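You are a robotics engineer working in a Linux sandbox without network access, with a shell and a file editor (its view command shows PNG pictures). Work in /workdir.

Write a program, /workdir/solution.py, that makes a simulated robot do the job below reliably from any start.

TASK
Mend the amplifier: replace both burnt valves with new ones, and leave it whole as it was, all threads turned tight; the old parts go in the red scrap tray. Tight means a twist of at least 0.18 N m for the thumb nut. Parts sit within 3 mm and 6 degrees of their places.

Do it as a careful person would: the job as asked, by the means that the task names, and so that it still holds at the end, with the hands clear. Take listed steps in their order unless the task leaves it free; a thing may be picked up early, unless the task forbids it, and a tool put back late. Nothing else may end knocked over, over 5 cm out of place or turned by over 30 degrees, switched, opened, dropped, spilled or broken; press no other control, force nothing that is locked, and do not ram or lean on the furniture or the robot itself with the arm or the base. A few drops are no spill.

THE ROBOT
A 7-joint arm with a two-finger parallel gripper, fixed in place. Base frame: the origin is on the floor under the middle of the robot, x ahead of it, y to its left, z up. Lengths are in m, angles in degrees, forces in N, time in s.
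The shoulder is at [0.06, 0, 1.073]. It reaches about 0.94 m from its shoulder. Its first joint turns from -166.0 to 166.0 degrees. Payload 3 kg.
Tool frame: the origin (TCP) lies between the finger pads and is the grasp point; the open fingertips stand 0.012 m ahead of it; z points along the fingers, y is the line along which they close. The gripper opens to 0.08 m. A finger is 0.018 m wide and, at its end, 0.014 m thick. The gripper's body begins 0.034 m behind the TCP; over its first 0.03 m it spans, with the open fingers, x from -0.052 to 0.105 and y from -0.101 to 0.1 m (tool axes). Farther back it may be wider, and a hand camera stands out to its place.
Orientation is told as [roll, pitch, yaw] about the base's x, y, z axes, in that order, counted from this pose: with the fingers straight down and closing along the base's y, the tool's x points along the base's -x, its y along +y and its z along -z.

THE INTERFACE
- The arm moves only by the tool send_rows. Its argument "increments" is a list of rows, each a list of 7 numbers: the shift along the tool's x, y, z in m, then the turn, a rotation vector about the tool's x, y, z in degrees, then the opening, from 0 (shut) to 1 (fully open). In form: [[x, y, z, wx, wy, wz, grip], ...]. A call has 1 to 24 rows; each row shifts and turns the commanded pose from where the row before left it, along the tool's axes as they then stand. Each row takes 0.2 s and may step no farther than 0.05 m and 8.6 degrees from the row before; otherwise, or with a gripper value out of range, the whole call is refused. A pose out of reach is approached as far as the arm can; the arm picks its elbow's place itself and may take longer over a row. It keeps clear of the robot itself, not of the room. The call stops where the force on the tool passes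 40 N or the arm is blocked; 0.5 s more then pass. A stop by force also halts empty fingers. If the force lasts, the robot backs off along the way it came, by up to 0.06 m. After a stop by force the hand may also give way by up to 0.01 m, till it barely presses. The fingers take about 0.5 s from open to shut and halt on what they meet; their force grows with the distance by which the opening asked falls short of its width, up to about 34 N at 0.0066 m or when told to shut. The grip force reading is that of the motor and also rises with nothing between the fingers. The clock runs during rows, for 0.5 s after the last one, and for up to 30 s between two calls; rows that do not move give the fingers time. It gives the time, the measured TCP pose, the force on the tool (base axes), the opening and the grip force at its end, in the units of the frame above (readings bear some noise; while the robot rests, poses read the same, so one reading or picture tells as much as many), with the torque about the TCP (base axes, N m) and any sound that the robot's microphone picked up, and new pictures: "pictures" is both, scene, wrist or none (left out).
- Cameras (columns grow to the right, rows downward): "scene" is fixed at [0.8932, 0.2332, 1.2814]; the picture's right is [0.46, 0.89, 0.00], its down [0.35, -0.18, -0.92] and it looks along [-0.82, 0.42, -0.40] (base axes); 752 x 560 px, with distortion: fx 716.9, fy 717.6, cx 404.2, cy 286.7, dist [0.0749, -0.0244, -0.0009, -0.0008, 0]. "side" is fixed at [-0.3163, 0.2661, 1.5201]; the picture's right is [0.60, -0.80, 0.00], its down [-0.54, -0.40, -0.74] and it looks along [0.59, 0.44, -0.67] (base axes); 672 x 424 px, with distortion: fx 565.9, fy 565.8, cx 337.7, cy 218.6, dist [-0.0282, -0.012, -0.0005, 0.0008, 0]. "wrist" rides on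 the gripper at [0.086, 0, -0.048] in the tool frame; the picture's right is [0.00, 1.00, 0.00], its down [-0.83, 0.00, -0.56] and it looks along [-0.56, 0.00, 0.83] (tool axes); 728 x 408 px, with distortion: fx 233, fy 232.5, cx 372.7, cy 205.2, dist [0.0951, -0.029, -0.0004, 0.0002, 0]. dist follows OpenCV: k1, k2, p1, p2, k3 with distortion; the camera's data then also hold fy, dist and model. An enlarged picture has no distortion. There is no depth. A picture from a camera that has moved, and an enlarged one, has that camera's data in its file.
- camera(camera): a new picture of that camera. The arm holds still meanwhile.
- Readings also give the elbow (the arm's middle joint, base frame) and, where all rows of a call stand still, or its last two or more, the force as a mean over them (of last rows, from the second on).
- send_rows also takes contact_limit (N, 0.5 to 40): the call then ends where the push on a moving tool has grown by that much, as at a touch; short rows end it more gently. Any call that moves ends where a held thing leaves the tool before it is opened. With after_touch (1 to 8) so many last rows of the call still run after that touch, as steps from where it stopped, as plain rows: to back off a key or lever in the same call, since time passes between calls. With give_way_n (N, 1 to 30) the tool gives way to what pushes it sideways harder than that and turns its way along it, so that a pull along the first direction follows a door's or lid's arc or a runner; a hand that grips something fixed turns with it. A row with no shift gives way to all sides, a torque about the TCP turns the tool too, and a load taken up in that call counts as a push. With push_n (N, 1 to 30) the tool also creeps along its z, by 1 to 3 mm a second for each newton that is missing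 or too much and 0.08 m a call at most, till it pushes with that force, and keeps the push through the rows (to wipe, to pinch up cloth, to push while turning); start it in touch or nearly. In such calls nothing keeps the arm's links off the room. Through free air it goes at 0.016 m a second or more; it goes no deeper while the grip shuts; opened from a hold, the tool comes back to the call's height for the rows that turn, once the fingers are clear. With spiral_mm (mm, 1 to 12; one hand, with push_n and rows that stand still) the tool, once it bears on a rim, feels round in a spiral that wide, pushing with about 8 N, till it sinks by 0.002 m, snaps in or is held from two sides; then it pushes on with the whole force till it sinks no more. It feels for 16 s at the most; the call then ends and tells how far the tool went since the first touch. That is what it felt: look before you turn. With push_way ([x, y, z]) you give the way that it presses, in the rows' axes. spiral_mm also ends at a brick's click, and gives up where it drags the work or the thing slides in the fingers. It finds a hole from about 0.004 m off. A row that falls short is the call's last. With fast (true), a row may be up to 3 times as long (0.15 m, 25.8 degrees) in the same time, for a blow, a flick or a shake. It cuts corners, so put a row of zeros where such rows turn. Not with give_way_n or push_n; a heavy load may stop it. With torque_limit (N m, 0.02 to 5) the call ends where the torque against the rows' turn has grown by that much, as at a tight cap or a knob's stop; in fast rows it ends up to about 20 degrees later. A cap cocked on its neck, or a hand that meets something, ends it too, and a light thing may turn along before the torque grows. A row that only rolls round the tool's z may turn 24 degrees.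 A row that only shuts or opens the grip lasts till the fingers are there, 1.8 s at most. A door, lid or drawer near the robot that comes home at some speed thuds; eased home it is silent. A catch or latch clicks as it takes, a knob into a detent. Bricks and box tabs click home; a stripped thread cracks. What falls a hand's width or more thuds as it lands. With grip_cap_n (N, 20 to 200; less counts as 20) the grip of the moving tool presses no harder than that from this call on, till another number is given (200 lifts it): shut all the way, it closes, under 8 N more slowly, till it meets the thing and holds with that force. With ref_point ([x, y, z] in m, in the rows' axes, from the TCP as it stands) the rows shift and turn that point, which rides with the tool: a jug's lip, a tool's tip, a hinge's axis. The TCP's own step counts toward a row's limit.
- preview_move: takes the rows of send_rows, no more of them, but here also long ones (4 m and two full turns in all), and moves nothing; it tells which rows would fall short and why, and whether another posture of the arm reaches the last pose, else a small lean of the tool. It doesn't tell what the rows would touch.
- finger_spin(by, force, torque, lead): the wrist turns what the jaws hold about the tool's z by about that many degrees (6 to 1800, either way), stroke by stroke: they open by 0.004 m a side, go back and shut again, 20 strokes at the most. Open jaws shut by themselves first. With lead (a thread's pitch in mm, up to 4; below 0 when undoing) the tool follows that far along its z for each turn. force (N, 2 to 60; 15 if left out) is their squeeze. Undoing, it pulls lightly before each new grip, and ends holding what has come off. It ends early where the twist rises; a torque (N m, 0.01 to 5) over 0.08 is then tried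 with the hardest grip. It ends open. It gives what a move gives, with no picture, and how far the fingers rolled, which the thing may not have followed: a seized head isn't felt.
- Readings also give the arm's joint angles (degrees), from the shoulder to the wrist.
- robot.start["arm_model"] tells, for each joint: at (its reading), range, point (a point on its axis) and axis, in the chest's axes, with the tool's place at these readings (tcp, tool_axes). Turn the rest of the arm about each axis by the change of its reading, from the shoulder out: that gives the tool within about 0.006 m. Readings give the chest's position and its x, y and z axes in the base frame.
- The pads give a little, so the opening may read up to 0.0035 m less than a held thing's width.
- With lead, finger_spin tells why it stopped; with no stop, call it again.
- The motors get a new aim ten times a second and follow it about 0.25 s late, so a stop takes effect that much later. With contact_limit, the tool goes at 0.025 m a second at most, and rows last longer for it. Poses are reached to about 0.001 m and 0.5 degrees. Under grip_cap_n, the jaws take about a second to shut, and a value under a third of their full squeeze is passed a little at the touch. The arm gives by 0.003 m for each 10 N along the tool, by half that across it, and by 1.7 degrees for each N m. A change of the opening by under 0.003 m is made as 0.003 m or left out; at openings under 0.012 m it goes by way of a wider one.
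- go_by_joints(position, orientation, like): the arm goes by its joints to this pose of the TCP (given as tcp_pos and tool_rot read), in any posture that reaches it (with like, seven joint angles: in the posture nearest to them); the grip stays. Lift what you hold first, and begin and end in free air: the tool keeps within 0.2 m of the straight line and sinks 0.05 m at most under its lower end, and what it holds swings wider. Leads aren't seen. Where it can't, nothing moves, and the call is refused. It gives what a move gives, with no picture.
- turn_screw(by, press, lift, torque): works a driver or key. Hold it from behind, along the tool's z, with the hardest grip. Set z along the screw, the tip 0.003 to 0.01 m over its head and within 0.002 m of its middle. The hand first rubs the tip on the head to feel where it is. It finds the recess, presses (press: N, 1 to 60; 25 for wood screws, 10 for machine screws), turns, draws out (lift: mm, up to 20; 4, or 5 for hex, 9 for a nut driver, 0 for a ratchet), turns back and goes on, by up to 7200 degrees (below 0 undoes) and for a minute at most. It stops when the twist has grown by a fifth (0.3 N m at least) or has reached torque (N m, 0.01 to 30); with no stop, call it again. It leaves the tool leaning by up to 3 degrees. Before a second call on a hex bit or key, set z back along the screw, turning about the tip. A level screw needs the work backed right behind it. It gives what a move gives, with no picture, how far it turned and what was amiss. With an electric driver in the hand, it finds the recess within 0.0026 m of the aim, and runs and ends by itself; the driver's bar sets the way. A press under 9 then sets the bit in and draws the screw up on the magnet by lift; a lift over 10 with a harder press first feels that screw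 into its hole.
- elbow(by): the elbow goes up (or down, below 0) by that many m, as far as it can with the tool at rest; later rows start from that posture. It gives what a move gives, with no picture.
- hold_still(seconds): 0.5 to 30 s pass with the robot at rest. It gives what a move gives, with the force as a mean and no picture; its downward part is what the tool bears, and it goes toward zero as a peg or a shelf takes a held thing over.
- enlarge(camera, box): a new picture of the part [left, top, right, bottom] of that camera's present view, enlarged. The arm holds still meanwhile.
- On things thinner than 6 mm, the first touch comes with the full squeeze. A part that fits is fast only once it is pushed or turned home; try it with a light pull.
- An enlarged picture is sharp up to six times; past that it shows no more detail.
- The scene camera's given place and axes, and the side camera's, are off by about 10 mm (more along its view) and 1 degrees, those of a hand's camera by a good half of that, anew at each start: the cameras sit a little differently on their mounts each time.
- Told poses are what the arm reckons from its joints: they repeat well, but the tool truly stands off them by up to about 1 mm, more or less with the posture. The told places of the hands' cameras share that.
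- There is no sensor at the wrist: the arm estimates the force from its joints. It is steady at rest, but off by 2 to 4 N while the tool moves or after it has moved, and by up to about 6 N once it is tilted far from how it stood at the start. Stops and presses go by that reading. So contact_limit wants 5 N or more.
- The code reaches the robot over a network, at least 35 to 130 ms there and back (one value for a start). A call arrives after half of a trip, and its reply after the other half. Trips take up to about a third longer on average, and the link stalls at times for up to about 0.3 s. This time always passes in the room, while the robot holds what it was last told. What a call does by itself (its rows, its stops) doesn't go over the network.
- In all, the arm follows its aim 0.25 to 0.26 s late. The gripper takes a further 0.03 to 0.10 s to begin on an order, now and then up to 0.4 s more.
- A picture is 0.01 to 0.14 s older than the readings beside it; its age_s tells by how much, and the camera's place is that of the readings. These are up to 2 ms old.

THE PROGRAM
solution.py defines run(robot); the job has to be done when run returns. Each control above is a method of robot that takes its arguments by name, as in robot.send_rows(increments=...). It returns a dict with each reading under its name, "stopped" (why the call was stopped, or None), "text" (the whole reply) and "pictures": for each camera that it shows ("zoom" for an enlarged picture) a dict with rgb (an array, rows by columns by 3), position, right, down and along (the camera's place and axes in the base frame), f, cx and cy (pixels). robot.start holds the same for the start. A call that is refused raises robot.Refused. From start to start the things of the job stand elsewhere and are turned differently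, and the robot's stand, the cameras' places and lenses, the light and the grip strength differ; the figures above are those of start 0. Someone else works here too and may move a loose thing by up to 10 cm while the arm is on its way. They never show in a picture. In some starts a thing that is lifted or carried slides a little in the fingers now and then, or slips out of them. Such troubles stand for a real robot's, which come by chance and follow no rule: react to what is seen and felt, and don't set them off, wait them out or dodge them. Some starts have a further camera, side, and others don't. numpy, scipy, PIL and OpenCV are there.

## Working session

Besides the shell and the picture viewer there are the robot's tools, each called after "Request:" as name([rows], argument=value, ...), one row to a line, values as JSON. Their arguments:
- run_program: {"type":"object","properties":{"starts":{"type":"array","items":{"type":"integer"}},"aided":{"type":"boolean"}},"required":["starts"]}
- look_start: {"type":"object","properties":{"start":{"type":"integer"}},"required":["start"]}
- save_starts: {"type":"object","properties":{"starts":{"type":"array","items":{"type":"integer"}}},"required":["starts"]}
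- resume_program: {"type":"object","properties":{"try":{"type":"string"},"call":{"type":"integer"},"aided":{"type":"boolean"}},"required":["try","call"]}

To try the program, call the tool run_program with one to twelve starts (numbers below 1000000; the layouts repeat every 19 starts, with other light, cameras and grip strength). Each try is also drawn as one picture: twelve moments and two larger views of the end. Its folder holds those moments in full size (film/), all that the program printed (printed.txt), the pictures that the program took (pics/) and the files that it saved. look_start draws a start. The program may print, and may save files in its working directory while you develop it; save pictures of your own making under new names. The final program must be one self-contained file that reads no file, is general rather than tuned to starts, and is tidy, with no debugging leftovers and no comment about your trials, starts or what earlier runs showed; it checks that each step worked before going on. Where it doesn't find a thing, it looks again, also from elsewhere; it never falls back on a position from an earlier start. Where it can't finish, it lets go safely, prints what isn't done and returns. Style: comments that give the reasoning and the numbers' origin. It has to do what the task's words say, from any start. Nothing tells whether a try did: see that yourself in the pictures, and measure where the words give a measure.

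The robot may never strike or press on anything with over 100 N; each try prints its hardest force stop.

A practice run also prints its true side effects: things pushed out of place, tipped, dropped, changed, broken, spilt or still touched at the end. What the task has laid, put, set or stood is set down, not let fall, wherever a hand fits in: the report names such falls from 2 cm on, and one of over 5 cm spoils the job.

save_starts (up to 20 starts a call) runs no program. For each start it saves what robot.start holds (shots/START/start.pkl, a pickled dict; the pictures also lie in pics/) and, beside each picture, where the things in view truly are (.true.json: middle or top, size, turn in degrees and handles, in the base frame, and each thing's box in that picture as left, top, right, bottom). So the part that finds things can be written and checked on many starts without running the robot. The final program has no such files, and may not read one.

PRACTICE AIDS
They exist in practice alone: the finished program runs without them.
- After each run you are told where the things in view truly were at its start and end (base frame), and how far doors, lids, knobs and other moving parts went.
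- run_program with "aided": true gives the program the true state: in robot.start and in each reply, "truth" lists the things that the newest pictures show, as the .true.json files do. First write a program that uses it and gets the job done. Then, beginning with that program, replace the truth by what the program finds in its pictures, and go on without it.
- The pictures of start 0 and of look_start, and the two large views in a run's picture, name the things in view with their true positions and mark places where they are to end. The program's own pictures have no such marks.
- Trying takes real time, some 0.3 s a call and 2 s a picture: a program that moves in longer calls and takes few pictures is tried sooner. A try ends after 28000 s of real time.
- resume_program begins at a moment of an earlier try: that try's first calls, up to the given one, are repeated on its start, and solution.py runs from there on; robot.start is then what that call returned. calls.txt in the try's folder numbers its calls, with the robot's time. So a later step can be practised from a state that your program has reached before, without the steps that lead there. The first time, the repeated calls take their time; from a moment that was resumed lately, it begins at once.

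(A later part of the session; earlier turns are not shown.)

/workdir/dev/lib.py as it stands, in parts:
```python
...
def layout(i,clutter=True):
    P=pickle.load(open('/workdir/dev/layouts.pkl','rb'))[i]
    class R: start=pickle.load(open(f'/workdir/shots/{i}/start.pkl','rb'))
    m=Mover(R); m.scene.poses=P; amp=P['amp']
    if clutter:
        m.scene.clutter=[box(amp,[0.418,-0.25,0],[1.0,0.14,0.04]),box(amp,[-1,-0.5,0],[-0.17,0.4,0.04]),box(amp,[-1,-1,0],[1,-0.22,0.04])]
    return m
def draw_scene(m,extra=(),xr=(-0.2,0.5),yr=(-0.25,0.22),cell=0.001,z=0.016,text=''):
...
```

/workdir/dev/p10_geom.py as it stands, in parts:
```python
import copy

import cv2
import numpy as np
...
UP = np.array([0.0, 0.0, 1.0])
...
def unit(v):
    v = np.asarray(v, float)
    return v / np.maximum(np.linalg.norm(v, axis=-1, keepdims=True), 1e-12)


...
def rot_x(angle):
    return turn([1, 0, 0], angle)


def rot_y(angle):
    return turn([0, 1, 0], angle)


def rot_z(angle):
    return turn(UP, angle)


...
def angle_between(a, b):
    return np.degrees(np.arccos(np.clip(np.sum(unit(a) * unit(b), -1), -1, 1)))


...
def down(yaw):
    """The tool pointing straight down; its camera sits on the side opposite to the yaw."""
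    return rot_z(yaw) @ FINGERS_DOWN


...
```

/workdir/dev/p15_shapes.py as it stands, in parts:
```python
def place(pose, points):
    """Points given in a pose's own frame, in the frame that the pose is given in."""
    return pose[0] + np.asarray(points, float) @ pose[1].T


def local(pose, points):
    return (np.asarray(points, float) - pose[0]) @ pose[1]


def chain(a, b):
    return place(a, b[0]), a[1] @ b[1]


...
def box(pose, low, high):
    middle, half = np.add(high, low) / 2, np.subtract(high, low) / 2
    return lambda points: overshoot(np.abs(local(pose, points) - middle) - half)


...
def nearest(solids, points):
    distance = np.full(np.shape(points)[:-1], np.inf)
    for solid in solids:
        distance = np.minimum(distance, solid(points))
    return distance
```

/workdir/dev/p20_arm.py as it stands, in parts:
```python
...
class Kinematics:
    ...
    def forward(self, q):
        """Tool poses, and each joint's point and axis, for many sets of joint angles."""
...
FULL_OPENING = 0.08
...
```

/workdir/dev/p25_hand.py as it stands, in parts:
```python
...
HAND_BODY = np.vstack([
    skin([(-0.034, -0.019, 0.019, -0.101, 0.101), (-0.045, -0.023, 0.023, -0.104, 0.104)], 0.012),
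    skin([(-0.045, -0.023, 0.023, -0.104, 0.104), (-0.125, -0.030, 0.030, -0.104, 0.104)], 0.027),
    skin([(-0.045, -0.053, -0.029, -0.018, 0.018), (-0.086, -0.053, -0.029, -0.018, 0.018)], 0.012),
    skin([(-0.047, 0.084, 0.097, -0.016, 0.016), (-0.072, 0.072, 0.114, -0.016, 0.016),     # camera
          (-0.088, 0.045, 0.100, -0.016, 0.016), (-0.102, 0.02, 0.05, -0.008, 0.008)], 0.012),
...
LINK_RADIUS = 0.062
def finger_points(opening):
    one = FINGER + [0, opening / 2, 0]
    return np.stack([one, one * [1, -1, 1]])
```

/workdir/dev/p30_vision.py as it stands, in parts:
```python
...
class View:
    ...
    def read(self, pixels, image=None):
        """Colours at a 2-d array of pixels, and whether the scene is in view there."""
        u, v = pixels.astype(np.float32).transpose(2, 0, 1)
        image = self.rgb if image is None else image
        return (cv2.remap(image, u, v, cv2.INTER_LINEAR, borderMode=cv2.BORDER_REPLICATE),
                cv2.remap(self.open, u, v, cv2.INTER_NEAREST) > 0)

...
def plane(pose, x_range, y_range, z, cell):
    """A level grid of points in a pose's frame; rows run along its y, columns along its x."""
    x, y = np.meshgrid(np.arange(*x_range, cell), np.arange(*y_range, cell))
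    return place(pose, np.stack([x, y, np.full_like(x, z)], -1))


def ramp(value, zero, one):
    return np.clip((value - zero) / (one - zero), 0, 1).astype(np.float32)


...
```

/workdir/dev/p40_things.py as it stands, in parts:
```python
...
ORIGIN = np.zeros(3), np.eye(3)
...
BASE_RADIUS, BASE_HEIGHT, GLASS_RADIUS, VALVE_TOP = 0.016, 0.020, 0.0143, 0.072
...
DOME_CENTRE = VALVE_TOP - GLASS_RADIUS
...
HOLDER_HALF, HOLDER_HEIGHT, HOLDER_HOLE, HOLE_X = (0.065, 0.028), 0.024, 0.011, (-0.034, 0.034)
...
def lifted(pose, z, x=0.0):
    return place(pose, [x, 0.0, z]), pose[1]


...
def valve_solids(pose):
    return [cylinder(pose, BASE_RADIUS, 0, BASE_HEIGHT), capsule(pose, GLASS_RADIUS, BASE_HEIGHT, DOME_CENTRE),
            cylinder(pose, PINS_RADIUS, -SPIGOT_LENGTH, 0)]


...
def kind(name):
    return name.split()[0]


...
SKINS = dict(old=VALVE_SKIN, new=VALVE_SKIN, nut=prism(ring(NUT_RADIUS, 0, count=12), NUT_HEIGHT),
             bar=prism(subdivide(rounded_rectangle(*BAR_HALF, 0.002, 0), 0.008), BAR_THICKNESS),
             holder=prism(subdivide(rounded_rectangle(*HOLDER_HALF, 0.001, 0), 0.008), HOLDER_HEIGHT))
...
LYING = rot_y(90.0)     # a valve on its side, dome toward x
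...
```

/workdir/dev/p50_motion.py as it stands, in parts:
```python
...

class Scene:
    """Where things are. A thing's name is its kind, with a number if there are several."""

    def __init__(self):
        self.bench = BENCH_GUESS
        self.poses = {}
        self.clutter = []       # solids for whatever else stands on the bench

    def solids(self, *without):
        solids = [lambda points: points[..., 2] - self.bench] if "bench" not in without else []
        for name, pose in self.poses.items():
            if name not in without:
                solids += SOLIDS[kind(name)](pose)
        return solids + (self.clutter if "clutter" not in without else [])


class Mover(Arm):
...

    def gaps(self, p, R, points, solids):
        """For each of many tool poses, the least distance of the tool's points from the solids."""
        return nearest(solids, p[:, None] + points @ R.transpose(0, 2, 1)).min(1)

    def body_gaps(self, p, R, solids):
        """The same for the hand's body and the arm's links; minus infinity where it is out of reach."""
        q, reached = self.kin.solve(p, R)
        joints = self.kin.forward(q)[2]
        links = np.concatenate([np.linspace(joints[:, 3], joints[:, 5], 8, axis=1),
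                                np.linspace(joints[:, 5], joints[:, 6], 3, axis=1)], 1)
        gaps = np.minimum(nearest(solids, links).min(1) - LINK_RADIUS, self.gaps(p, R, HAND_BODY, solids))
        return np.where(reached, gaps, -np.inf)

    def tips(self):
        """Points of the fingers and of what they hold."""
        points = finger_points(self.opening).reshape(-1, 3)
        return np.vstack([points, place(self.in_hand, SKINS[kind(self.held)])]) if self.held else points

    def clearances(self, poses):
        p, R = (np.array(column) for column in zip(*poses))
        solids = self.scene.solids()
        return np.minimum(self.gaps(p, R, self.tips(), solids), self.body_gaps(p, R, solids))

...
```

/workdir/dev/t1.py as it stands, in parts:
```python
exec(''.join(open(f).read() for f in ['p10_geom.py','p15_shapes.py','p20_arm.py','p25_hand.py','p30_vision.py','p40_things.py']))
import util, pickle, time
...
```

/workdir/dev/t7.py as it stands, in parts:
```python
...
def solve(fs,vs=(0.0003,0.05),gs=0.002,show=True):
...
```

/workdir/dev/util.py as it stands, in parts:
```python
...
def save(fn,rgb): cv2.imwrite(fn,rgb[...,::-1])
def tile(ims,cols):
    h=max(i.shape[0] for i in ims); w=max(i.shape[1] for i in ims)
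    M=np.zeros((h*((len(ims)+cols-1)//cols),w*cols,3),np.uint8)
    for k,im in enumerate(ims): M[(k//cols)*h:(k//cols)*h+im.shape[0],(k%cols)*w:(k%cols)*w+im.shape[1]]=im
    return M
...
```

View /workdir/pics/a.png

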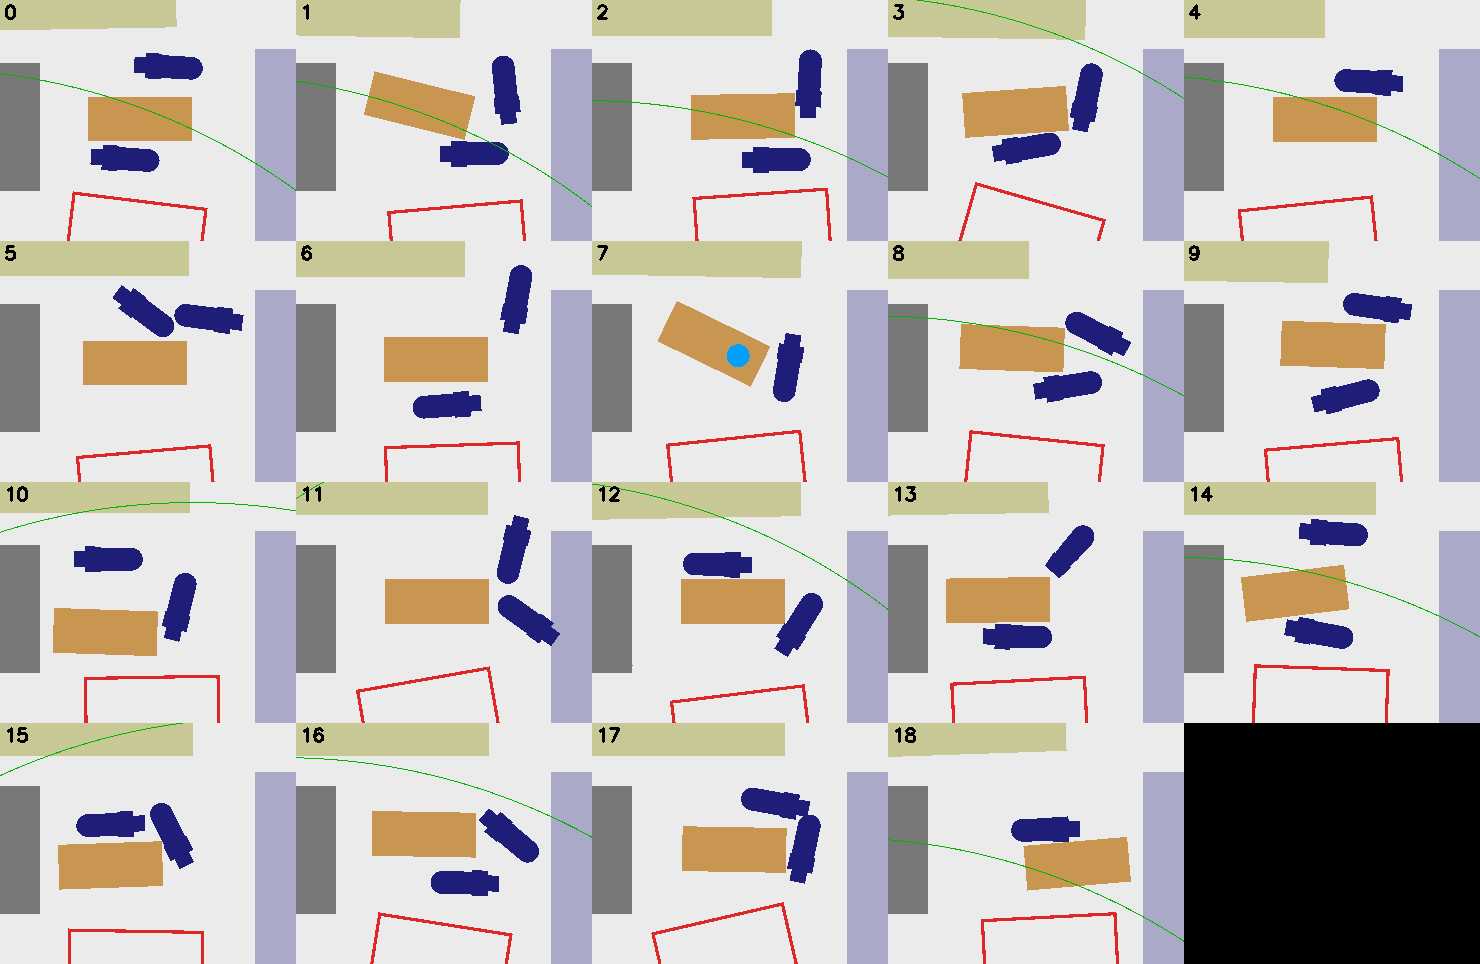

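View /workdir/start0/pics/000_scene.png

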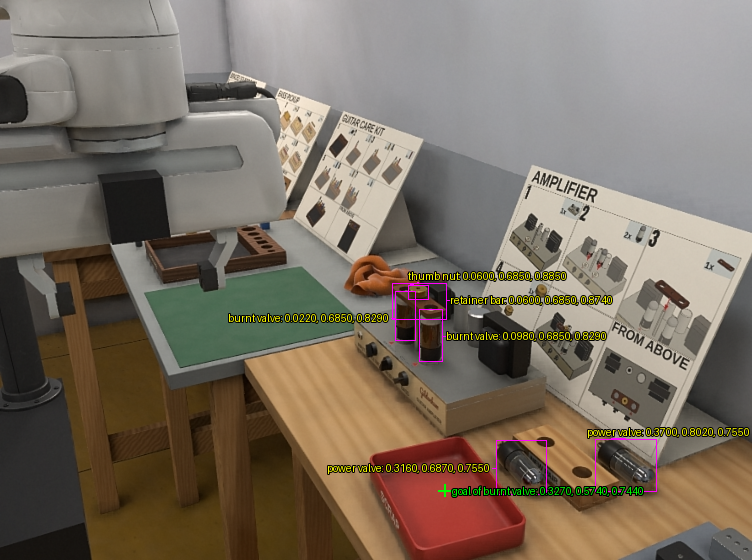

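```bash
cd /workdir/dev; python3 - <<'E'
s=open('p50_motion.py').read()
old=s[s.index("    def gaps(self"):s.index("    def tips(self)")]
new='''    def gaps(self, p, R, points, solids):
        """For each of many tool poses, the least distance of the tool's points from the solids."""
        middle = (points.min(0) + points.max(0)) / 2
        radius = np.linalg.norm(points - middle, axis=1).max()
        gaps = np.full(len(p), AMPLE)
        for solid in solids:
            near = (solid(p + R @ middle) < radius + AMPLE) & (gaps > -AMPLE / 3)
            if near.any():
                there = solid(p[near, None] + points @ R[near].transpose(0, 2, 1))
                gaps[near] = np.minimum(gaps[near], there.min(1))
        return gaps

    def body_gaps(self, p, R, solids):
        """The same for the hand's body and the arm's links; minus infinity where it is out of reach."""
        q, reached = self.kin.solve(p, R)
        joints = self.kin.forward(q)[2]
        links = np.concatenate([np.linspace(joints[:, 3], joints[:, 5], 8, axis=1),
                                np.linspace(joints[:, 5], joints[:, 6], 3, axis=1)], 1)
        gaps = np.minimum(nearest(solids, links).min(1) - LINK_RADIUS, self.gaps(p, R, HAND_BODY, solids))
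        return np.where(reached, gaps, -np.inf)

'''
s=s.replace(old,new)
s=s.replace('''class Scene:
''','''AMPLE = 0.03        # a gap so wide that more is of no use


class Scene:
''',1)
open('p50_motion.py','w').write(s)
s=open('p10_geom.py').read()
s=s.replace("import copy\n","import copy\nfrom collections import namedtuple\n",1)
open('p10_geom.py','w').write(s)
E
cat > p60_plan.py <<'E'


# ---------------------------------------------------------------------------------------------
# Choosing a grasp: it has to have room and be within reach both where a thing is and where it goes.
# ---------------------------------------------------------------------------------------------

# pose: the tool in the thing's frame, closing along its y; gap: each open finger's distance from it.
Grasp = namedtuple("Grasp", "pose width gap cost")
# start and goal are the thing's poses; cost is the sum of all that is not ideal about them.
Plan = namedtuple("Plan", "name grasp start goal cost")

HOVER = 0.045           # the hand comes and goes straight up, by more than the loose things' height
FINGER_ROOM = 0.0015    # what is left of the pictures' and the arm's errors, 1 mm each
BODY_ROOM = 0.005       # the hand's body is known less well


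def grasp_at(point, width, pitch=0.0, flip=0, rise=0.0, gap=0.005, cost=0.0):
    """A grasp that comes down the thing's z, or leans toward its x by pitch; rise makes it shallow."""
    R = rot_y(-pitch) @ down(flip)
    return Grasp((np.array(point) - rise * R[:, 2], R), width, gap, cost)


def side_grasps():
    """Across a lying valve's glass or base. The pads reach at least 4 mm past its middle."""
    return [grasp_at([0, 0, along], 2 * radius, pitch, flip, rise, gap, a + b + c + abs(pitch - 70) / 30)
            for along, radius, a in ((0.040, GLASS_RADIUS, 0), (0.032, GLASS_RADIUS, 0.2), (0.049, GLASS_RADIUS, 0.3),
                                     (0.055, GLASS_RADIUS, 1.5), (0.010, BASE_RADIUS, 1))
            for rise, b in ((0.002, 0), (0.005, 0.3), (0.008, 1.5))
            for gap, c in ((0.005, 0), (0.0025, 1.5))
            for pitch in range(40, 141, 10) for flip in (0, 180)]


def top_grasps(pitches):
    """Over a standing valve's dome, as deep as the stud beside the sockets lets the hand come."""
    return [grasp_at([0, 0, 0.059 - abs(pitch) * 0.0002], 2 * GLASS_RADIUS, pitch, flip, gap=0.0055)
            for pitch in pitches for flip in (0, 180)]


def holder_grasps():
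    return [grasp_at([x, 0, 0.018], 2 * HOLDER_HALF[1], pitch, flip, 0.0, gap, 30 * abs(x) + abs(pitch) / 15 + c)
            for x in np.arange(-5, 6) * 0.011 for pitch in (-30, -15, 0, 15, 30) for flip in (0, 180)
            for gap, c in ((0.006, 0), (0.003, 1.5))]


def spun(pose, angles, cost=0.0):
    """A round thing's pose, turned about its own axis, as (pose, cost) pairs; cost is per degree."""
    return [((pose[0], pose[1] @ rot_z(angle)), cost * abs(angle)) for angle in angles]


def resting(sort, point, R):
    """The pose in which a thing rests on the level of point, with its middle over that point."""
    skin = SKINS[sort] @ R.T
    middle = (skin.min(0) + skin.max(0)) / 2
    return point - [middle[0], middle[1], skin[:, 2].min()], R


class Planner(Mover):
    def rate(self, name, pairs):
        """The cost of each (thing's pose, grasp) pair; infinite where there is no room or no reach."""
        p, R = (np.array(column) for column in zip(*[chain(pose, grasp.pose) for pose, grasp in pairs]))
        opening = np.array([grasp.width + 2 * grasp.gap for _, grasp in pairs])
        solids = self.scene.solids(name)
        fingers, body = np.zeros(len(p)), np.full(len(p), -np.inf)
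        for value in np.unique(opening):
            these = opening == value
            fingers[these] = self.gaps(p[these], R[these], finger_points(value).reshape(-1, 3), solids)
        left = fingers > FINGER_ROOM
        if left.any():
            body[left] = self.gaps(p[left], R[left], HAND_BODY, solids)
        for height in (0.0, HOVER):
            left = body > BODY_ROOM
            if left.any():
                body[left] = np.minimum(body[left], self.body_gaps(p[left] + height * UP, R[left], solids))
        lean = angle_between(R[:, :, 2], -UP)
        cost = 3 * ramp(fingers, 0.005, FINGER_ROOM) ** 2 + 3 * ramp(body, 0.020, BODY_ROOM) ** 2 + (lean / 60) ** 2
        return np.where(body > BODY_ROOM, cost, np.inf)

    def plan(self, name, grasps, starts, goals):
        """The best way to take a thing to one of its goals, or None. Starts and goals are (pose, cost)."""
        first = self.rate(name, [(pose, grasp) for grasp in grasps for pose, _ in starts]).reshape(len(grasps), -1)
        first += np.add.outer([grasp.cost for grasp in grasps], [cost for _, cost in starts])
        goal_costs = np.array([cost for _, cost in goals])
        best = None
        for k in np.argsort(first.min(1))[:60]:
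            if not goals or first[k].min() + goal_costs.min() >= (best.cost if best else np.inf):
                break
            total = first[k].min() + goal_costs + self.rate(name, [(pose, grasps[k]) for pose, _ in goals])
            if total.min() < (best.cost if best else np.inf):
                best = Plan(name, grasps[k], starts[first[k].argmin()][0], goals[total.argmin()][0], total.min())
        return best

    def free_places(self, name, turns, room, near, count=40):
        """(pose, cost) pairs for a thing on bare bench, with room round it, the nearest to a point first."""
        amp, sort = self.scene.poses["amp"], kind(name)
        points = plane(amp, (-0.36, 0.50), (-0.34, 0.16), 0.0, 0.015).reshape(-1, 3)
        distance = np.linalg.norm((points - self.kin.shoulder)[:, :2], axis=1)
        solids = self.scene.solids(name, "bench")
        # Between 0.33 and 0.76 m from the shoulder, the hand can point straight down at any yaw.
        points = points[(distance > 0.33) & (distance < 0.76) & (nearest(solids, points + 0.01 * UP) > room)]
        places = []
        for R, turn_cost in turns:
            p = points + resting(sort, np.zeros(3), R)[0]
            gaps = self.gaps(p, np.broadcast_to(R, (len(p), 3, 3)), SKINS[sort], solids)
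            cost = turn_cost + 10 * np.linalg.norm(points - near, axis=1) + 3 * ramp(gaps, AMPLE, room)
            places += [((p[k], R), cost[k]) for k in np.argsort(cost) if gaps[k] > room][:max(3, count // len(turns))]
        return sorted(places, key=lambda pair: pair[1])[:count]
E
sed -i 's/m=Mover(R)/m=Planner(R)/' lib.py
cat > t13.py <<'E'
from lib import *
def desc(m,pl):
    if pl is None: return 'none'
    g=pl.grasp; t=chain(pl.start,g.pose); u=chain(pl.goal,g.pose)
    pitch=np.degrees(np.arctan2(g.pose[1][0,2],-g.pose[1][2,2]))
    return 'c%.1f pitch %d flip %d s %d gap %.1f roll %d'%(pl.cost,round(pitch),g.pose[1][1,1]<0,1000*g.pose[0][2],1000*g.gap,np.degrees(np.arcsin(t[1][2,1])))
def holes(m):
    h=m.scene.poses['holder']; out=[]
    for x in HOLE_X:
        pose=lifted(h,HOLDER_HEIGHT,x)
        if all(np.linalg.norm(p[0]-pose[0])>0.015 for n,p in m.scene.poses.items() if kind(n)=='new'): out+=spun(pose,range(0,360,15))
    return out
G=side_grasps()
if __name__=='__main__':
  for i in range(19):
    m=layout(i); m.scene.clutter[0]=box(m.scene.poses['amp'],[0.44,-0.25,0],[1.0,0.14,0.04]); P=m.scene.poses
    for n in('new 0','new 1'):
        if P[n][1][2,2]>0.7: continue
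        t=time.time(); st=spun(P[n],range(-24,25,6),0.1)
        a=m.plan(n,[g for g in G if g.pose[1][2,2]<-0.1],st,holes(m)); t1=time.time()
        b=None
        if a is None or a.cost>8:
            goals=m.free_places(n,[(rot_z(y)@rot_y(92),0) for y in range(0,360,45)],0.02,place(P['amp'],[0.1,-0.13,0]))
            b=m.plan(n,G,st,goals)
        print(i,n,np.round(local(P['amp'],place(P[n],[0,0,0.029]))[:2],2),'direct:',desc(m,a),'| reloc:',desc(m,b) if a is None or a.cost>8 else '','%.1f %.1f s'%(t1-t,time.time()-t1),flush=True)
E
python3 t13.py
```

```text
0 new 0 [0.26 0.  ] direct: none | reloc: none 0.2 0.4 s
0 new 1 [0.31 0.12] direct: none | reloc: none 0.2 0.4 s
1 new 0 [0.36 0.09] direct: none | reloc: c8.7 pitch 110 flip 0 s 7 gap 5.0 roll -5 0.3 1.0 s
1 new 1 [0.32 0.01] direct: c9.1 pitch 80 flip 1 s 50 gap 5.0 roll -5 | reloc: c0.9 pitch 90 flip 1 s 40 gap 5.0 roll 0 0.6 1.3 s
2 new 0 [0.37 0.1 ] direct: none | reloc: none 0.2 0.7 s
2 new 1 [0.33 0.  ] direct: none | reloc: none 0.3 0.6 s
3 new 0 [0.27 0.02] direct: none | reloc: none 0.2 0.5 s
3 new 1 [0.35 0.08] direct: none | reloc: c4.2 pitch 90 flip 0 s 49 gap 5.0 roll 0 0.2 0.6 s
4 new 0 [-0.04 -0.09] direct: none | reloc: c4.7 pitch 100 flip 1 s 9 gap 5.0 roll 5 0.2 0.8 s
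4 new 1 [0.33 0.1 ] direct: none | reloc: none 0.1 0.2 s
5 new 0 [0.36 0.1 ] direct: none | reloc: c1.7 pitch 90 flip 0 s 10 gap 5.0 roll 0 0.2 0.9 s
5 new 1 [0.28 0.11] direct: none | reloc: none 0.2 0.4 s
6 new 0 [ 0.29 -0.  ] direct: none | reloc: none 0.2 0.5 s
6 new 1 [0.38 0.13] direct: none | reloc: c2.5 pitch 90 flip 1 s 10 gap 5.0 roll 0 0.3 0.9 s
7 new 0 [0.34 0.04] direct: none | reloc: c5.7 pitch 80 flip 0 s 55 gap 5.0 roll 0 0.5 1.2 s
8 new 0 [0.32 0.02] direct: c6.0 pitch 80 flip 1 s 50 gap 5.0 roll 0 | reloc:  0.6 0.0 s
8 new 1 [0.36 0.08] direct: none | reloc: c5.8 pitch 100 flip 1 s 8 gap 5.0 roll 11 0.3 0.9 s
9 new 0 [0.34 0.12] direct: none | reloc: none 0.1 0.3 s
9 new 1 [0.3  0.01] direct: none | reloc: c2.0 pitch 90 flip 1 s 10 gap 5.0 roll 0 0.4 0.8 s
10 new 0 [0.24 0.1 ] direct: none | reloc: none 0.2 0.6 s
10 new 1 [0.32 0.04] direct: c8.7 pitch 80 flip 1 s 40 gap 5.0 roll -5 | reloc: c1.2 pitch 90 flip 0 s 40 gap 5.0 roll 0 0.8 1.1 s
11 new 0 [0.37 0.12] direct: c5.5 pitch 70 flip 1 s 42 gap 5.0 roll -5 | reloc:  1.2 0.0 s
11 new 1 [0.39 0.03] direct: c6.3 pitch 70 flip 1 s 51 gap 5.0 roll 5 | reloc:  1.0 0.0 s
12 new 0 [0.26 0.1 ] direct: none | reloc: none 0.1 0.3 s
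12 new 1 [0.36 0.02] direct: none | reloc: none 0.1 0.4 s
13 new 0 [0.32 0.11] direct: none | reloc: c4.4 pitch 100 flip 1 s 9 gap 5.0 roll -17 0.3 1.6 s
13 new 1 [0.26 0.01] direct: none | reloc: none 0.2 0.4 s
14 new 0 [0.27 0.01] direct: none | reloc: none 0.2 0.4 s
14 new 1 [0.29 0.14] direct: none | reloc: none 0.1 0.3 s
15 new 0 [0.24 0.07] direct: none | reloc: none 0.1 0.4 s
15 new 1 [0.31 0.06] direct: none | reloc: none 0.2 0.4 s
16 new 0 [0.31 0.  ] direct: none | reloc: none 0.2 0.6 s
16 new 1 [0.37 0.06] direct: c8.3 pitch 80 flip 1 s 56 gap 5.0 roll 0 | reloc: c1.7 pitch 90 flip 0 s 40 gap 5.0 roll 0 0.7 1.2 s
17 new 0 [0.33 0.1 ] direct: none | reloc: none 0.2 0.5 s
17 new 1 [0.36 0.04] direct: none | reloc: none 0.2 0.5 s
18 new 0 [0.3  0.07] direct: none | reloc: none 0.1 0.2 s
18 new 1 [ 0.07 -0.09] direct: c4.4 pitch 60 flip 0 s 51 gap 5.0 roll 0 | reloc:  1.5 0.0 s
```

```bash
cd /workdir/dev; cat > t14.py <<'E'
from t13 import *
HG=holder_grasps()
for i in range(19):
    m=layout(i); m.scene.clutter[0]=box(m.scene.poses['amp'],[0.44,-0.25,0],[1.0,0.14,0.04]); P=m.scene.poses; t=time.time()
    h=P['holder']
    goals=m.free_places('holder',[(h[1]@rot_z(y),abs(y)/90) for y in (-60,-30,0,30,60,90)],0.02,place(P['amp'],[0.05,-0.14,0]))
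    pl=m.plan('holder',HG,[(h,0)],goals)
    print(i,'holder',desc(m,pl),pl and (int(1000*pl.grasp.pose[0][0]),np.round(local(P['amp'],pl.goal[0])[:2],2)),'%.1f s'%(time.time()-t))
    if pl: P['holder']=pl.goal
    for n in('new 0','new 1'):
        if P[n][1][2,2]>0.7: continue
        t=time.time(); st=spun(P[n],range(-24,25,6),0.1)
        a=m.plan(n,[g for g in G if g.pose[1][2,2]<-0.1],st,holes(m)); t1=time.time()
        b=None
        if a is None or a.cost>8:
            goals=m.free_places(n,[(rot_z(y)@rot_y(92),0) for y in range(0,360,45)],0.02,place(P['amp'],[0.1,-0.13,0]))
            b=m.plan(n,G,st,goals)
        print('    ',n,np.round(local(P['amp'],place(P[n],[0,0,0.029]))[:2],2),'direct:',desc(m,a),'| reloc:',desc(m,b) if a is None or a.cost>8 else '','%.1f %.1f s'%(t1-t,time.time()-t1),flush=True)
E
python3 t14.py
```

```text
0 holder c8.5 pitch 15 flip 0 s 18 gap 3.0 roll 0 (44, array([ 0.11, -0.13])) 0.4 s
     new 0 [0.26 0.  ] direct: c2.7 pitch 70 flip 1 s 41 gap 5.0 roll 0 | reloc:  1.4 0.0 s
     new 1 [0.31 0.12] direct: none | reloc: none 0.2 0.4 s
1 holder none None 0.1 s
     new 0 [0.36 0.09] direct: none | reloc: c8.7 pitch 110 flip 0 s 7 gap 5.0 roll -5 0.3 1.0 s
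     new 1 [0.32 0.01] direct: c9.1 pitch 80 flip 1 s 50 gap 5.0 roll -5 | reloc: c0.9 pitch 90 flip 1 s 40 gap 5.0 roll 0 0.6 1.4 s
2 holder c3.4 pitch 0 flip 1 s 18 gap 6.0 roll 0 (-44, array([ 0.05, -0.13])) 0.3 s
     new 0 [0.37 0.1 ] direct: none | reloc: c5.4 pitch 110 flip 1 s 7 gap 5.0 roll 5 0.2 0.8 s
     new 1 [0.33 0.  ] direct: c7.6 pitch 80 flip 1 s 50 gap 5.0 roll 0 | reloc:  0.6 0.0 s
3 holder c7.3 pitch 0 flip 1 s 18 gap 6.0 roll 0 (-44, array([ 0.05, -0.13])) 0.2 s
     new 0 [0.27 0.02] direct: c2.9 pitch 70 flip 1 s 50 gap 5.0 roll 0 | reloc:  1.8 0.0 s
     new 1 [0.35 0.08] direct: c7.2 pitch 80 flip 1 s 40 gap 5.0 roll 0 | reloc:  0.4 0.0 s
4 holder c3.5 pitch 0 flip 1 s 18 gap 6.0 roll 0 (-11, array([0.26, 0.02])) 0.2 s
     new 0 [-0.04 -0.09] direct: none | reloc: c4.7 pitch 100 flip 1 s 9 gap 5.0 roll 5 0.2 0.8 s
     new 1 [0.33 0.1 ] direct: c12.1 pitch 80 flip 1 s 41 gap 5.0 roll 11 | reloc: c8.2 pitch 80 flip 0 s 41 gap 5.0 roll -11 0.3 0.9 s
5 holder c2.4 pitch 0 flip 1 s 18 gap 6.0 roll 0 (-33, array([ 0.05, -0.13])) 0.9 s
     new 0 [0.36 0.1 ] direct: none | reloc: c3.4 pitch 90 flip 0 s 10 gap 5.0 roll 0 0.2 0.9 s
     new 1 [0.28 0.11] direct: c4.4 pitch 60 flip 1 s 42 gap 5.0 roll 0 | reloc:  0.4 0.0 s
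6 holder c3.0 pitch 0 flip 1 s 18 gap 6.0 roll 0 (-44, array([ 0.05, -0.13])) 0.3 s
     new 0 [ 0.29 -0.  ] direct: c6.5 pitch 80 flip 1 s 40 gap 5.0 roll 0 | reloc:  0.8 0.0 s
     new 1 [0.38 0.13] direct: none | reloc: c3.1 pitch 90 flip 0 s 10 gap 5.0 roll 0 0.2 0.8 s
7 holder none None 0.2 s
     new 0 [0.34 0.04] direct: none | reloc: c5.7 pitch 80 flip 0 s 55 gap 5.0 roll 0 0.5 1.1 s
8 holder none None 0.1 s
     new 0 [0.32 0.02] direct: c6.0 pitch 80 flip 1 s 50 gap 5.0 roll 0 | reloc:  0.6 0.0 s
     new 1 [0.36 0.08] direct: none | reloc: c5.8 pitch 100 flip 1 s 8 gap 5.0 roll 11 0.3 0.9 s
9 holder none None 0.1 s
     new 0 [0.34 0.12] direct: none | reloc: none 0.1 0.3 s
     new 1 [0.3  0.01] direct: none | reloc: c2.0 pitch 90 flip 1 s 10 gap 5.0 roll 0 0.4 0.8 s
10 holder c5.0 pitch 0 flip 1 s 18 gap 3.0 roll 0 (0, array([ 0.05, -0.14])) 1.8 s
     new 0 [0.24 0.1 ] direct: none | reloc: none 0.2 0.5 s
     new 1 [0.32 0.04] direct: none | reloc: c3.0 pitch 90 flip 1 s 32 gap 5.0 roll 0 0.5 1.4 s
11 holder c2.5 pitch 0 flip 1 s 18 gap 6.0 roll 0 (-33, array([ 0.05, -0.13])) 2.1 s
     new 0 [0.37 0.12] direct: c6.0 pitch 70 flip 1 s 51 gap 5.0 roll 0 | reloc:  1.5 0.0 s
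     new 1 [0.39 0.03] direct: c4.5 pitch 60 flip 1 s 42 gap 5.0 roll 0 | reloc:  1.3 0.0 s
12 holder c7.0 pitch 0 flip 1 s 18 gap 3.0 roll 0 (44, array([ 0.05, -0.16])) 0.3 s
     new 0 [0.26 0.1 ] direct: none | reloc: none 0.1 0.4 s
     new 1 [0.36 0.02] direct: c5.5 pitch 80 flip 1 s 49 gap 5.0 roll 0 | reloc:  1.1 0.0 s
13 holder c8.1 pitch -15 flip 1 s 18 gap 6.0 roll 0 (-44, array([ 0.05, -0.13])) 0.3 s
     new 0 [0.32 0.11] direct: none | reloc: c6.9 pitch 100 flip 0 s 9 gap 5.0 roll 17 0.2 1.8 s
     new 1 [0.26 0.01] direct: c6.1 pitch 70 flip 1 s 42 gap 5.0 roll -5 | reloc:  1.2 0.0 s
14 holder c5.4 pitch 0 flip 1 s 18 gap 6.0 roll 0 (-33, array([ 0.05, -0.13])) 0.3 s
     new 0 [0.27 0.01] direct: c3.9 pitch 70 flip 1 s 42 gap 5.0 roll 5 | reloc:  0.8 0.0 s
     new 1 [0.29 0.14] direct: none | reloc: none 0.1 0.2 s
15 holder c6.8 pitch -15 flip 1 s 18 gap 6.0 roll 0 (-54, array([ 0.05, -0.13])) 0.3 s
     new 0 [0.24 0.07] direct: none | reloc: c5.9 pitch 90 flip 0 s 40 gap 5.0 roll -11 0.3 0.8 s
     new 1 [0.31 0.06] direct: none | reloc: c2.6 pitch 90 flip 0 s 32 gap 5.0 roll 0 0.5 1.1 s
16 holder c4.5 pitch 0 flip 1 s 18 gap 6.0 roll 0 (-33, array([ 0.05, -0.13])) 0.9 s
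     new 0 [0.31 0.  ] direct: c3.0 pitch 70 flip 1 s 41 gap 5.0 roll 0 | reloc:  1.3 0.0 s
     new 1 [0.37 0.06] direct: c7.7 pitch 80 flip 1 s 50 gap 5.0 roll 0 | reloc:  0.8 0.0 s
17 holder c2.6 pitch 0 flip 1 s 18 gap 6.0 roll 0 (-44, array([ 0.05, -0.13])) 1.4 s
     new 0 [0.33 0.1 ] direct: none | reloc: c6.1 pitch 110 flip 1 s 8 gap 5.0 roll 0 0.2 0.9 s
     new 1 [0.36 0.04] direct: c5.0 pitch 70 flip 1 s 42 gap 5.0 roll 5 | reloc:  1.2 0.0 s
18 holder none None 0.1 s
     new 0 [0.3  0.07] direct: none | reloc: none 0.1 0.2 s
     new 1 [ 0.07 -0.09] direct: c4.4 pitch 60 flip 0 s 51 gap 5.0 roll 0 | reloc:  1.4 0.0 s
```

```bash
cd /workdir/dev; python3 - <<'E'
s=open('p60_plan.py').read()
s=s.replace('''def top_grasps(''','''def end_grasps():
    """From a lying valve's dome to the rim of its base, for one that has no room at its sides.

    End to end it is 86 mm, more than the jaws open, but 18 to 25 degrees askew it is 74 mm. With
    the pads 19.5 mm to the side of its origin, both touch 4 mm inside their edge and miss the pins.
    """
    grasps = []
    for skew in (-25, -18, 18, 25):
        axes = rot_x(-skew)
        low = -BASE_RADIUS * abs(axes[1, 2])
        high = DOME_CENTRE * axes[2, 2] + GLASS_RADIUS
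        for lean in range(-40, 41, 10):
            for flip in (0, 180):
                R = axes @ rot_z(lean) @ LYING.T @ down(90 + flip)
                for rise in (0.002, 0.005):
                    p = axes @ [0, -0.0195 * np.sign(skew), (low + high) / 2] - rise * R[:, 2]
                    grasps.append(Grasp((p, R), high - low, (FULL_OPENING - high + low) / 2,
                                        4 + abs(lean) / 30 + 100 * rise))
    return grasps


def top_grasps(''')
open('p60_plan.py','w').write(s)
E
cat > t15.py <<'E'
from t13 import *
E=end_grasps()
if 0:
  for g in E[::9]:
    f=place(g.pose,finger_points(0.08)); sol=valve_solids(ORIGIN)
    print(np.round(g.pose[0]*1000,1),np.round(g.pose[1][:,1],2),np.round(g.pose[1][:,2],2),round(g.width*1000,1),np.round(1000*nearest(sol,f).min(1),1),np.round(1000*nearest(sol,place(g.pose,finger_points(g.width))).min(1),1))
ims=[]
for i in range(19):
    m=layout(i); m.scene.clutter[0]=box(m.scene.poses['amp'],[0.44,-0.25,0],[1.0,0.14,0.04]); P=m.scene.poses; ex=[]
    for n in('new 0','new 1'):
        if P[n][1][2,2]>0.7: continue
        t=time.time(); st=spun(P[n],range(-24,25,6),0.1)
        goals=m.free_places(n,[(rot_z(y)@rot_y(92),0) for y in range(0,360,45)],0.02,place(P['amp'],[0.1,-0.13,0]))
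        a=m.plan(n,G,st,goals); b=m.plan(n,E,[(P[n],0)],goals)
        if b: ex.append((place(chain(b.start,b.grasp.pose),finger_points(0.08).reshape(-1,3)),(0,150,0)))
        print(i,n,np.round(local(P['amp'],place(P[n],[0,0,0.029]))[:2],2),'side:',desc(m,a),'| end:',b and '%.1f lean %d'%(b.cost,angle_between(chain(b.start,b.grasp.pose)[1][:,2],-UP)),flush=True)
    ims.append(draw_scene(m,ex,xr=(0.1,0.47),yr=(-0.1,0.2),cell=0.00125,text=str(i)))
util.save('/workdir/pics/a.png',util.tile(ims,5))
E
python3 t15.py
```

```text
0 new 0 [0.26 0.  ] side: none | end: 5.4 lean 1
0 new 1 [0.31 0.12] side: none | end: 10.3 lean 29
1 new 0 [0.36 0.09] side: c8.7 pitch 110 flip 0 s 7 gap 5.0 roll -5 | end: None
1 new 1 [0.32 0.01] side: c0.9 pitch 90 flip 1 s 40 gap 5.0 roll 0 | end: 4.9 lean 1
2 new 0 [0.37 0.1 ] side: none | end: None
2 new 1 [0.33 0.  ] side: none | end: 5.4 lean 9
3 new 0 [0.27 0.02] side: none | end: None
3 new 1 [0.35 0.08] side: c4.2 pitch 90 flip 0 s 49 gap 5.0 roll 0 | end: None
4 new 0 [-0.04 -0.09] side: c4.7 pitch 100 flip 1 s 9 gap 5.0 roll 5 | end: None
4 new 1 [0.33 0.1 ] side: none | end: 6.8 lean 20
5 new 0 [0.36 0.1 ] side: c1.7 pitch 90 flip 0 s 10 gap 5.0 roll 0 | end: 7.8 lean 20
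5 new 1 [0.28 0.11] side: none | end: None
6 new 0 [ 0.29 -0.  ] side: none | end: 4.6 lean 1
6 new 1 [0.38 0.13] side: c2.5 pitch 90 flip 1 s 10 gap 5.0 roll 0 | end: 4.6 lean 1
7 new 0 [0.34 0.04] side: c5.7 pitch 80 flip 0 s 55 gap 5.0 roll 0 | end: 7.0 lean 1
8 new 0 [0.32 0.02] side: c1.3 pitch 90 flip 0 s 49 gap 5.0 roll 0 | end: 4.7 lean 1
8 new 1 [0.36 0.08] side: c5.8 pitch 100 flip 1 s 8 gap 5.0 roll 11 | end: 6.1 lean 10
9 new 0 [0.34 0.12] side: none | end: 5.3 lean 1
9 new 1 [0.3  0.01] side: c2.0 pitch 90 flip 1 s 10 gap 5.0 roll 0 | end: 4.6 lean 1
10 new 0 [0.24 0.1 ] side: none | end: 7.0 lean 1
10 new 1 [0.32 0.04] side: c1.2 pitch 90 flip 0 s 40 gap 5.0 roll 0 | end: 4.6 lean 1
11 new 0 [0.37 0.12] side: c1.7 pitch 90 flip 0 s 40 gap 5.0 roll 0 | end: None
11 new 1 [0.39 0.03] side: c1.1 pitch 80 flip 0 s 40 gap 5.0 roll 0 | end: None
12 new 0 [0.26 0.1 ] side: none | end: None
12 new 1 [0.36 0.02] side: none | end: 4.6 lean 1
13 new 0 [0.32 0.11] side: c4.4 pitch 100 flip 1 s 9 gap 5.0 roll -17 | end: 5.8 lean 10
13 new 1 [0.26 0.01] side: none | end: 4.6 lean 1
14 new 0 [0.27 0.01] side: none | end: 4.6 lean 1
14 new 1 [0.29 0.14] side: none | end: None
15 new 0 [0.24 0.07] side: none | end: None
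15 new 1 [0.31 0.06] side: none | end: 5.0 lean 9
16 new 0 [0.31 0.  ] side: none | end: 4.6 lean 1
16 new 1 [0.37 0.06] side: c1.7 pitch 90 flip 0 s 40 gap 5.0 roll 0 | end: 5.1 lean 9
17 new 0 [0.33 0.1 ] side: none | end: 5.1 lean 1
17 new 1 [0.36 0.04] side: none | end: None
18 new 0 [0.3  0.07] side: none | end: None
18 new 1 [ 0.07 -0.09] side: c1.3 pitch 80 flip 1 s 32 gap 5.0 roll 0 | end: None
```

View /workdir/pics/a.png

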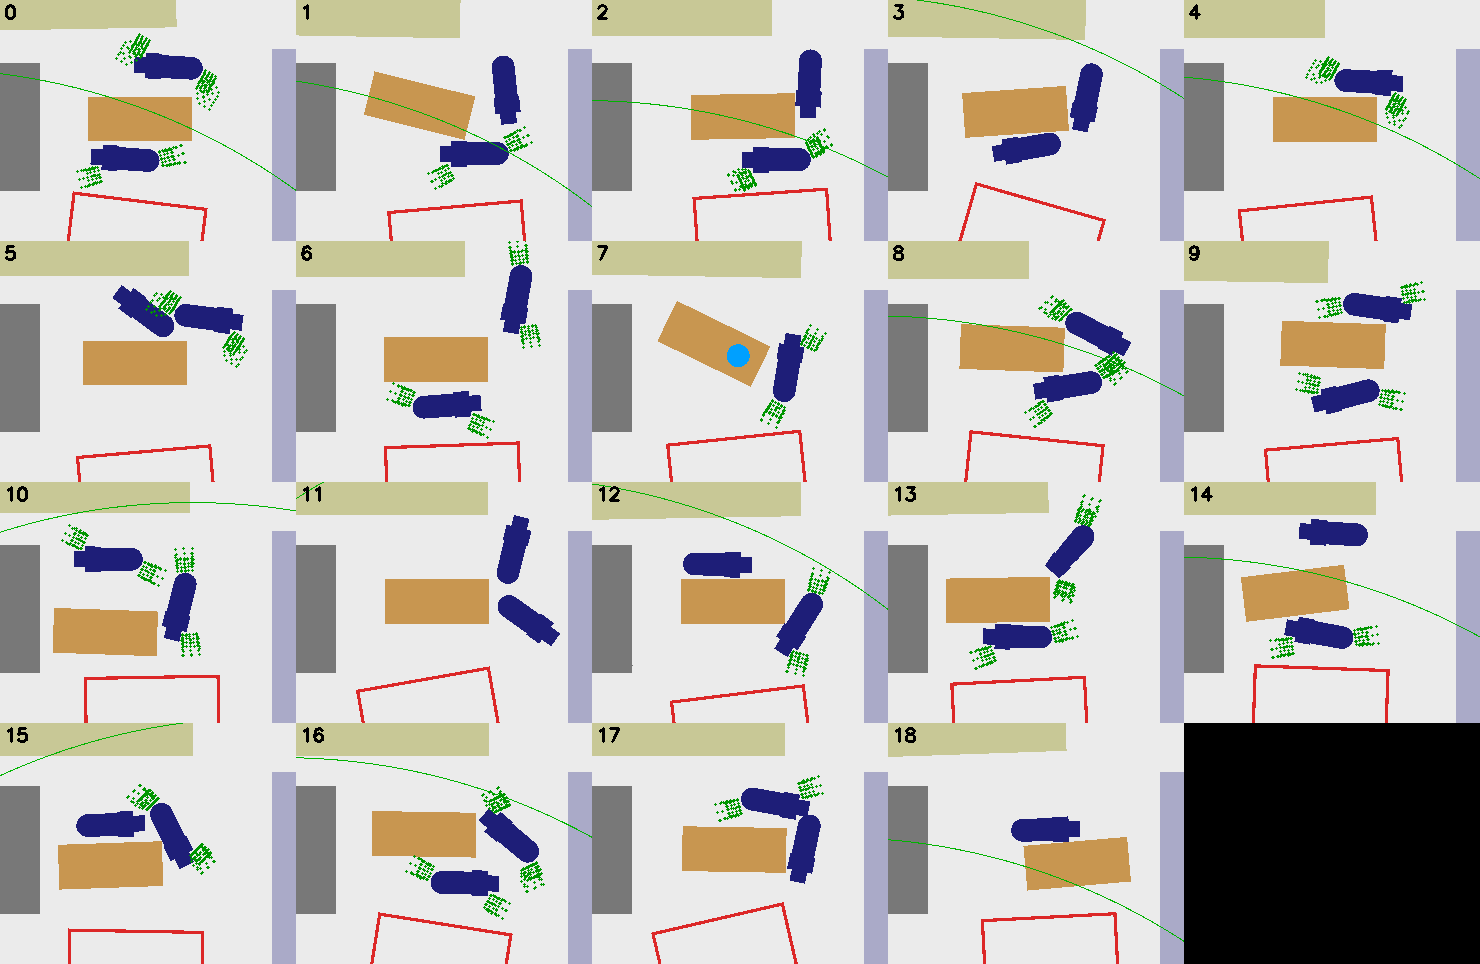

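```bash
cd /workdir/dev; python3 - <<'E'
s=open('p60_plan.py').read()
old=s[s.index("def end_grasps"):s.index("def top_grasps")]
new='''def end_grasps():
    """From a lying valve's dome to the rim of its base, for one that has no room at its sides.

    End to end it is 86 mm, more than the jaws open, but 18 to 25 degrees askew it is 74 mm. With
    the pads' middle 19.5 mm off its origin, both touch 4 mm inside their edge and miss the pins.
    """
    grasps = []
    for skew in (18, 25):
        for side in range(-120, 121, 30):       # where the rim is touched; 0 is on top
            outward, _, closing = (rot_z(180 + side) @ rot_y(-skew)).T
            low = -BASE_RADIUS * np.sin(np.radians(skew))
            high = DOME_CENTRE * closing[2] + GLASS_RADIUS
            along = unit([1, 0, 0] - closing[0] * closing)
            for y in (closing, -closing):
                R = np.column_stack([np.cross(y, along), y, along])
                corner = np.abs(outward @ R).sum() - 1      # a pad set corner first juts out farther
                p = (0.0195 + 0.006 * corner) * outward + (low + high) / 2 * closing - 0.003 * along
                grasps.append(Grasp((p, R), high - low, (FULL_OPENING - high + low) / 2, 4 + 2 * corner))
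    return grasps


'''
s=s.replace(old,new)
open('p60_plan.py','w').write(s)
E
cat > t15.py <<'E'
from t13 import *
E=end_grasps()
for g in E[::4]:
    f=place(g.pose,finger_points(0.08)); sol=valve_solids(ORIGIN)
    print(np.round(g.pose[0]*1000,1),np.round(g.pose[1][:,1],2),np.round(g.pose[1][:,2],2),round(g.width*1000,1),np.round(1000*nearest(sol,f).min(1),1),np.round(1000*nearest(sol[2:],place(g.pose,finger_points(g.width))).min(1),1))
for i in range(19):
    m=layout(i); m.scene.clutter[0]=box(m.scene.poses['amp'],[0.44,-0.25,0],[1.0,0.14,0.04]); P=m.scene.poses; out=[]
    left=[n for n in('new 0','new 1') if P[n][1][2,2]<0.7]
    while left:
        res=[]
        for n in left:
            goals=m.free_places(n,[(rot_z(y)@rot_y(92),0) for y in range(0,360,45)],0.02,place(P['amp'],[0.1,-0.13,0]))
            a=m.plan(n,G,spun(P[n],range(-24,25,6),0.1),goals); b=m.plan(n,E,spun(P[n],range(-48,49,8),0.02),goals)
            res+=[(x.cost,k,x) for k,x in(('side',a),('end',b)) if x]
        if not res: out.append('STUCK %s'%left); break
        c,k,pl=min(res,key=lambda r:r[0]); R=chain(pl.start,pl.grasp.pose)[1]
        out.append('%s %s %.1f lean %d closing tilt %d'%(pl.name,k,c,angle_between(R[:,2],-UP),np.degrees(np.arcsin(R[2,1])))); left.remove(pl.name); del P[pl.name]
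    print(i,' | '.join(out),flush=True)
E
python3 t15.py
```

```text
[ 2.4  9.4 36.8] [-0.15 -0.27  0.95] [ 0.99 -0.04  0.15] 74.1 [3.1 1.9] [68.8  1.1]
[-8.3  9.1 37.7] [ 0.15 -0.27  0.95] [ 0.99  0.04 -0.15] 74.1 [3.1 1.9] [68.8  1.1]
[-11.5   0.   37.5] [ 0.31 -0.    0.95] [ 0.95  0.   -0.31] 74.1 [3.  2.4] [69.   1.5]
[-8.3 -9.1 37.7] [0.15 0.27 0.95] [ 0.99 -0.04 -0.15] 74.1 [3.1 1.9] [68.8  1.1]
[ 2.4 -9.4 36.8] [-0.15  0.27  0.95] [0.99 0.04 0.15] 74.1 [3.1 1.9] [68.8  1.1]
[-3.   5.  35.4] [-0.   -0.42  0.91] [ 1. -0.  0.] 73.4 [3.3 3.4] [65.4  2.4]
[-8.9  3.3 37.4] [ 0.37 -0.21  0.91] [ 0.93  0.08 -0.36] 73.4 [3.5 3. ] [65.1  1.7]
[-8.9 -3.3 37.4] [0.37 0.21 0.91] [ 0.93 -0.08 -0.36] 73.4 [3.5 3. ] [65.1  1.7]
[-3.  -5.  35.4] [0.   0.42 0.91] [ 1. -0. -0.] 73.4 [3.3 3.4] [65.4  2.4]
0 new 0 end 5.4 lean 1 closing tilt 1 | STUCK ['new 1']
1 new 1 side 0.9 lean 1 closing tilt 0 | new 0 side 8.7 lean 18 closing tilt -5
2 new 1 end 6.2 lean 1 closing tilt 1 | STUCK ['new 0']
3 new 1 side 4.2 lean 1 closing tilt 0 | STUCK ['new 0']
4 new 0 side 4.7 lean 9 closing tilt 5 | STUCK ['new 1']
5 new 0 side 1.7 lean 1 closing tilt 0 | new 1 end 4.8 lean 1 closing tilt 1
6 new 1 side 2.5 lean 1 closing tilt 0 | new 0 end 4.4 lean 1 closing tilt -1
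7 new 0 side 5.7 lean 11 closing tilt 0
8 new 0 side 1.3 lean 1 closing tilt 0 | new 1 side 4.1 lean 12 closing tilt 11
9 new 1 side 2.0 lean 1 closing tilt 0 | new 0 end 5.3 lean 1 closing tilt -1
10 new 1 side 1.2 lean 1 closing tilt 0 | new 0 end 7.2 lean 1 closing tilt 1
11 new 1 side 1.1 lean 12 closing tilt 0 | new 0 side 1.7 lean 1 closing tilt 0
12 new 1 end 4.1 lean 1 closing tilt -1 | STUCK ['new 0']
13 new 0 side 4.4 lean 17 closing tilt -17 | new 1 end 4.5 lean 1 closing tilt -1
14 new 0 end 4.4 lean 1 closing tilt 1 | new 1 end 14.3 lean 31 closing tilt 1
15 new 1 end 5.0 lean 1 closing tilt -1 | STUCK ['new 0']
16 new 1 side 1.7 lean 1 closing tilt 0 | new 0 end 4.4 lean 1 closing tilt -1
17 new 0 end 4.7 lean 1 closing tilt -1 | new 1 end 4.1 lean 1 closing tilt -1
18 new 1 side 1.3 lean 11 closing tilt 0 | STUCK ['new 0']
```

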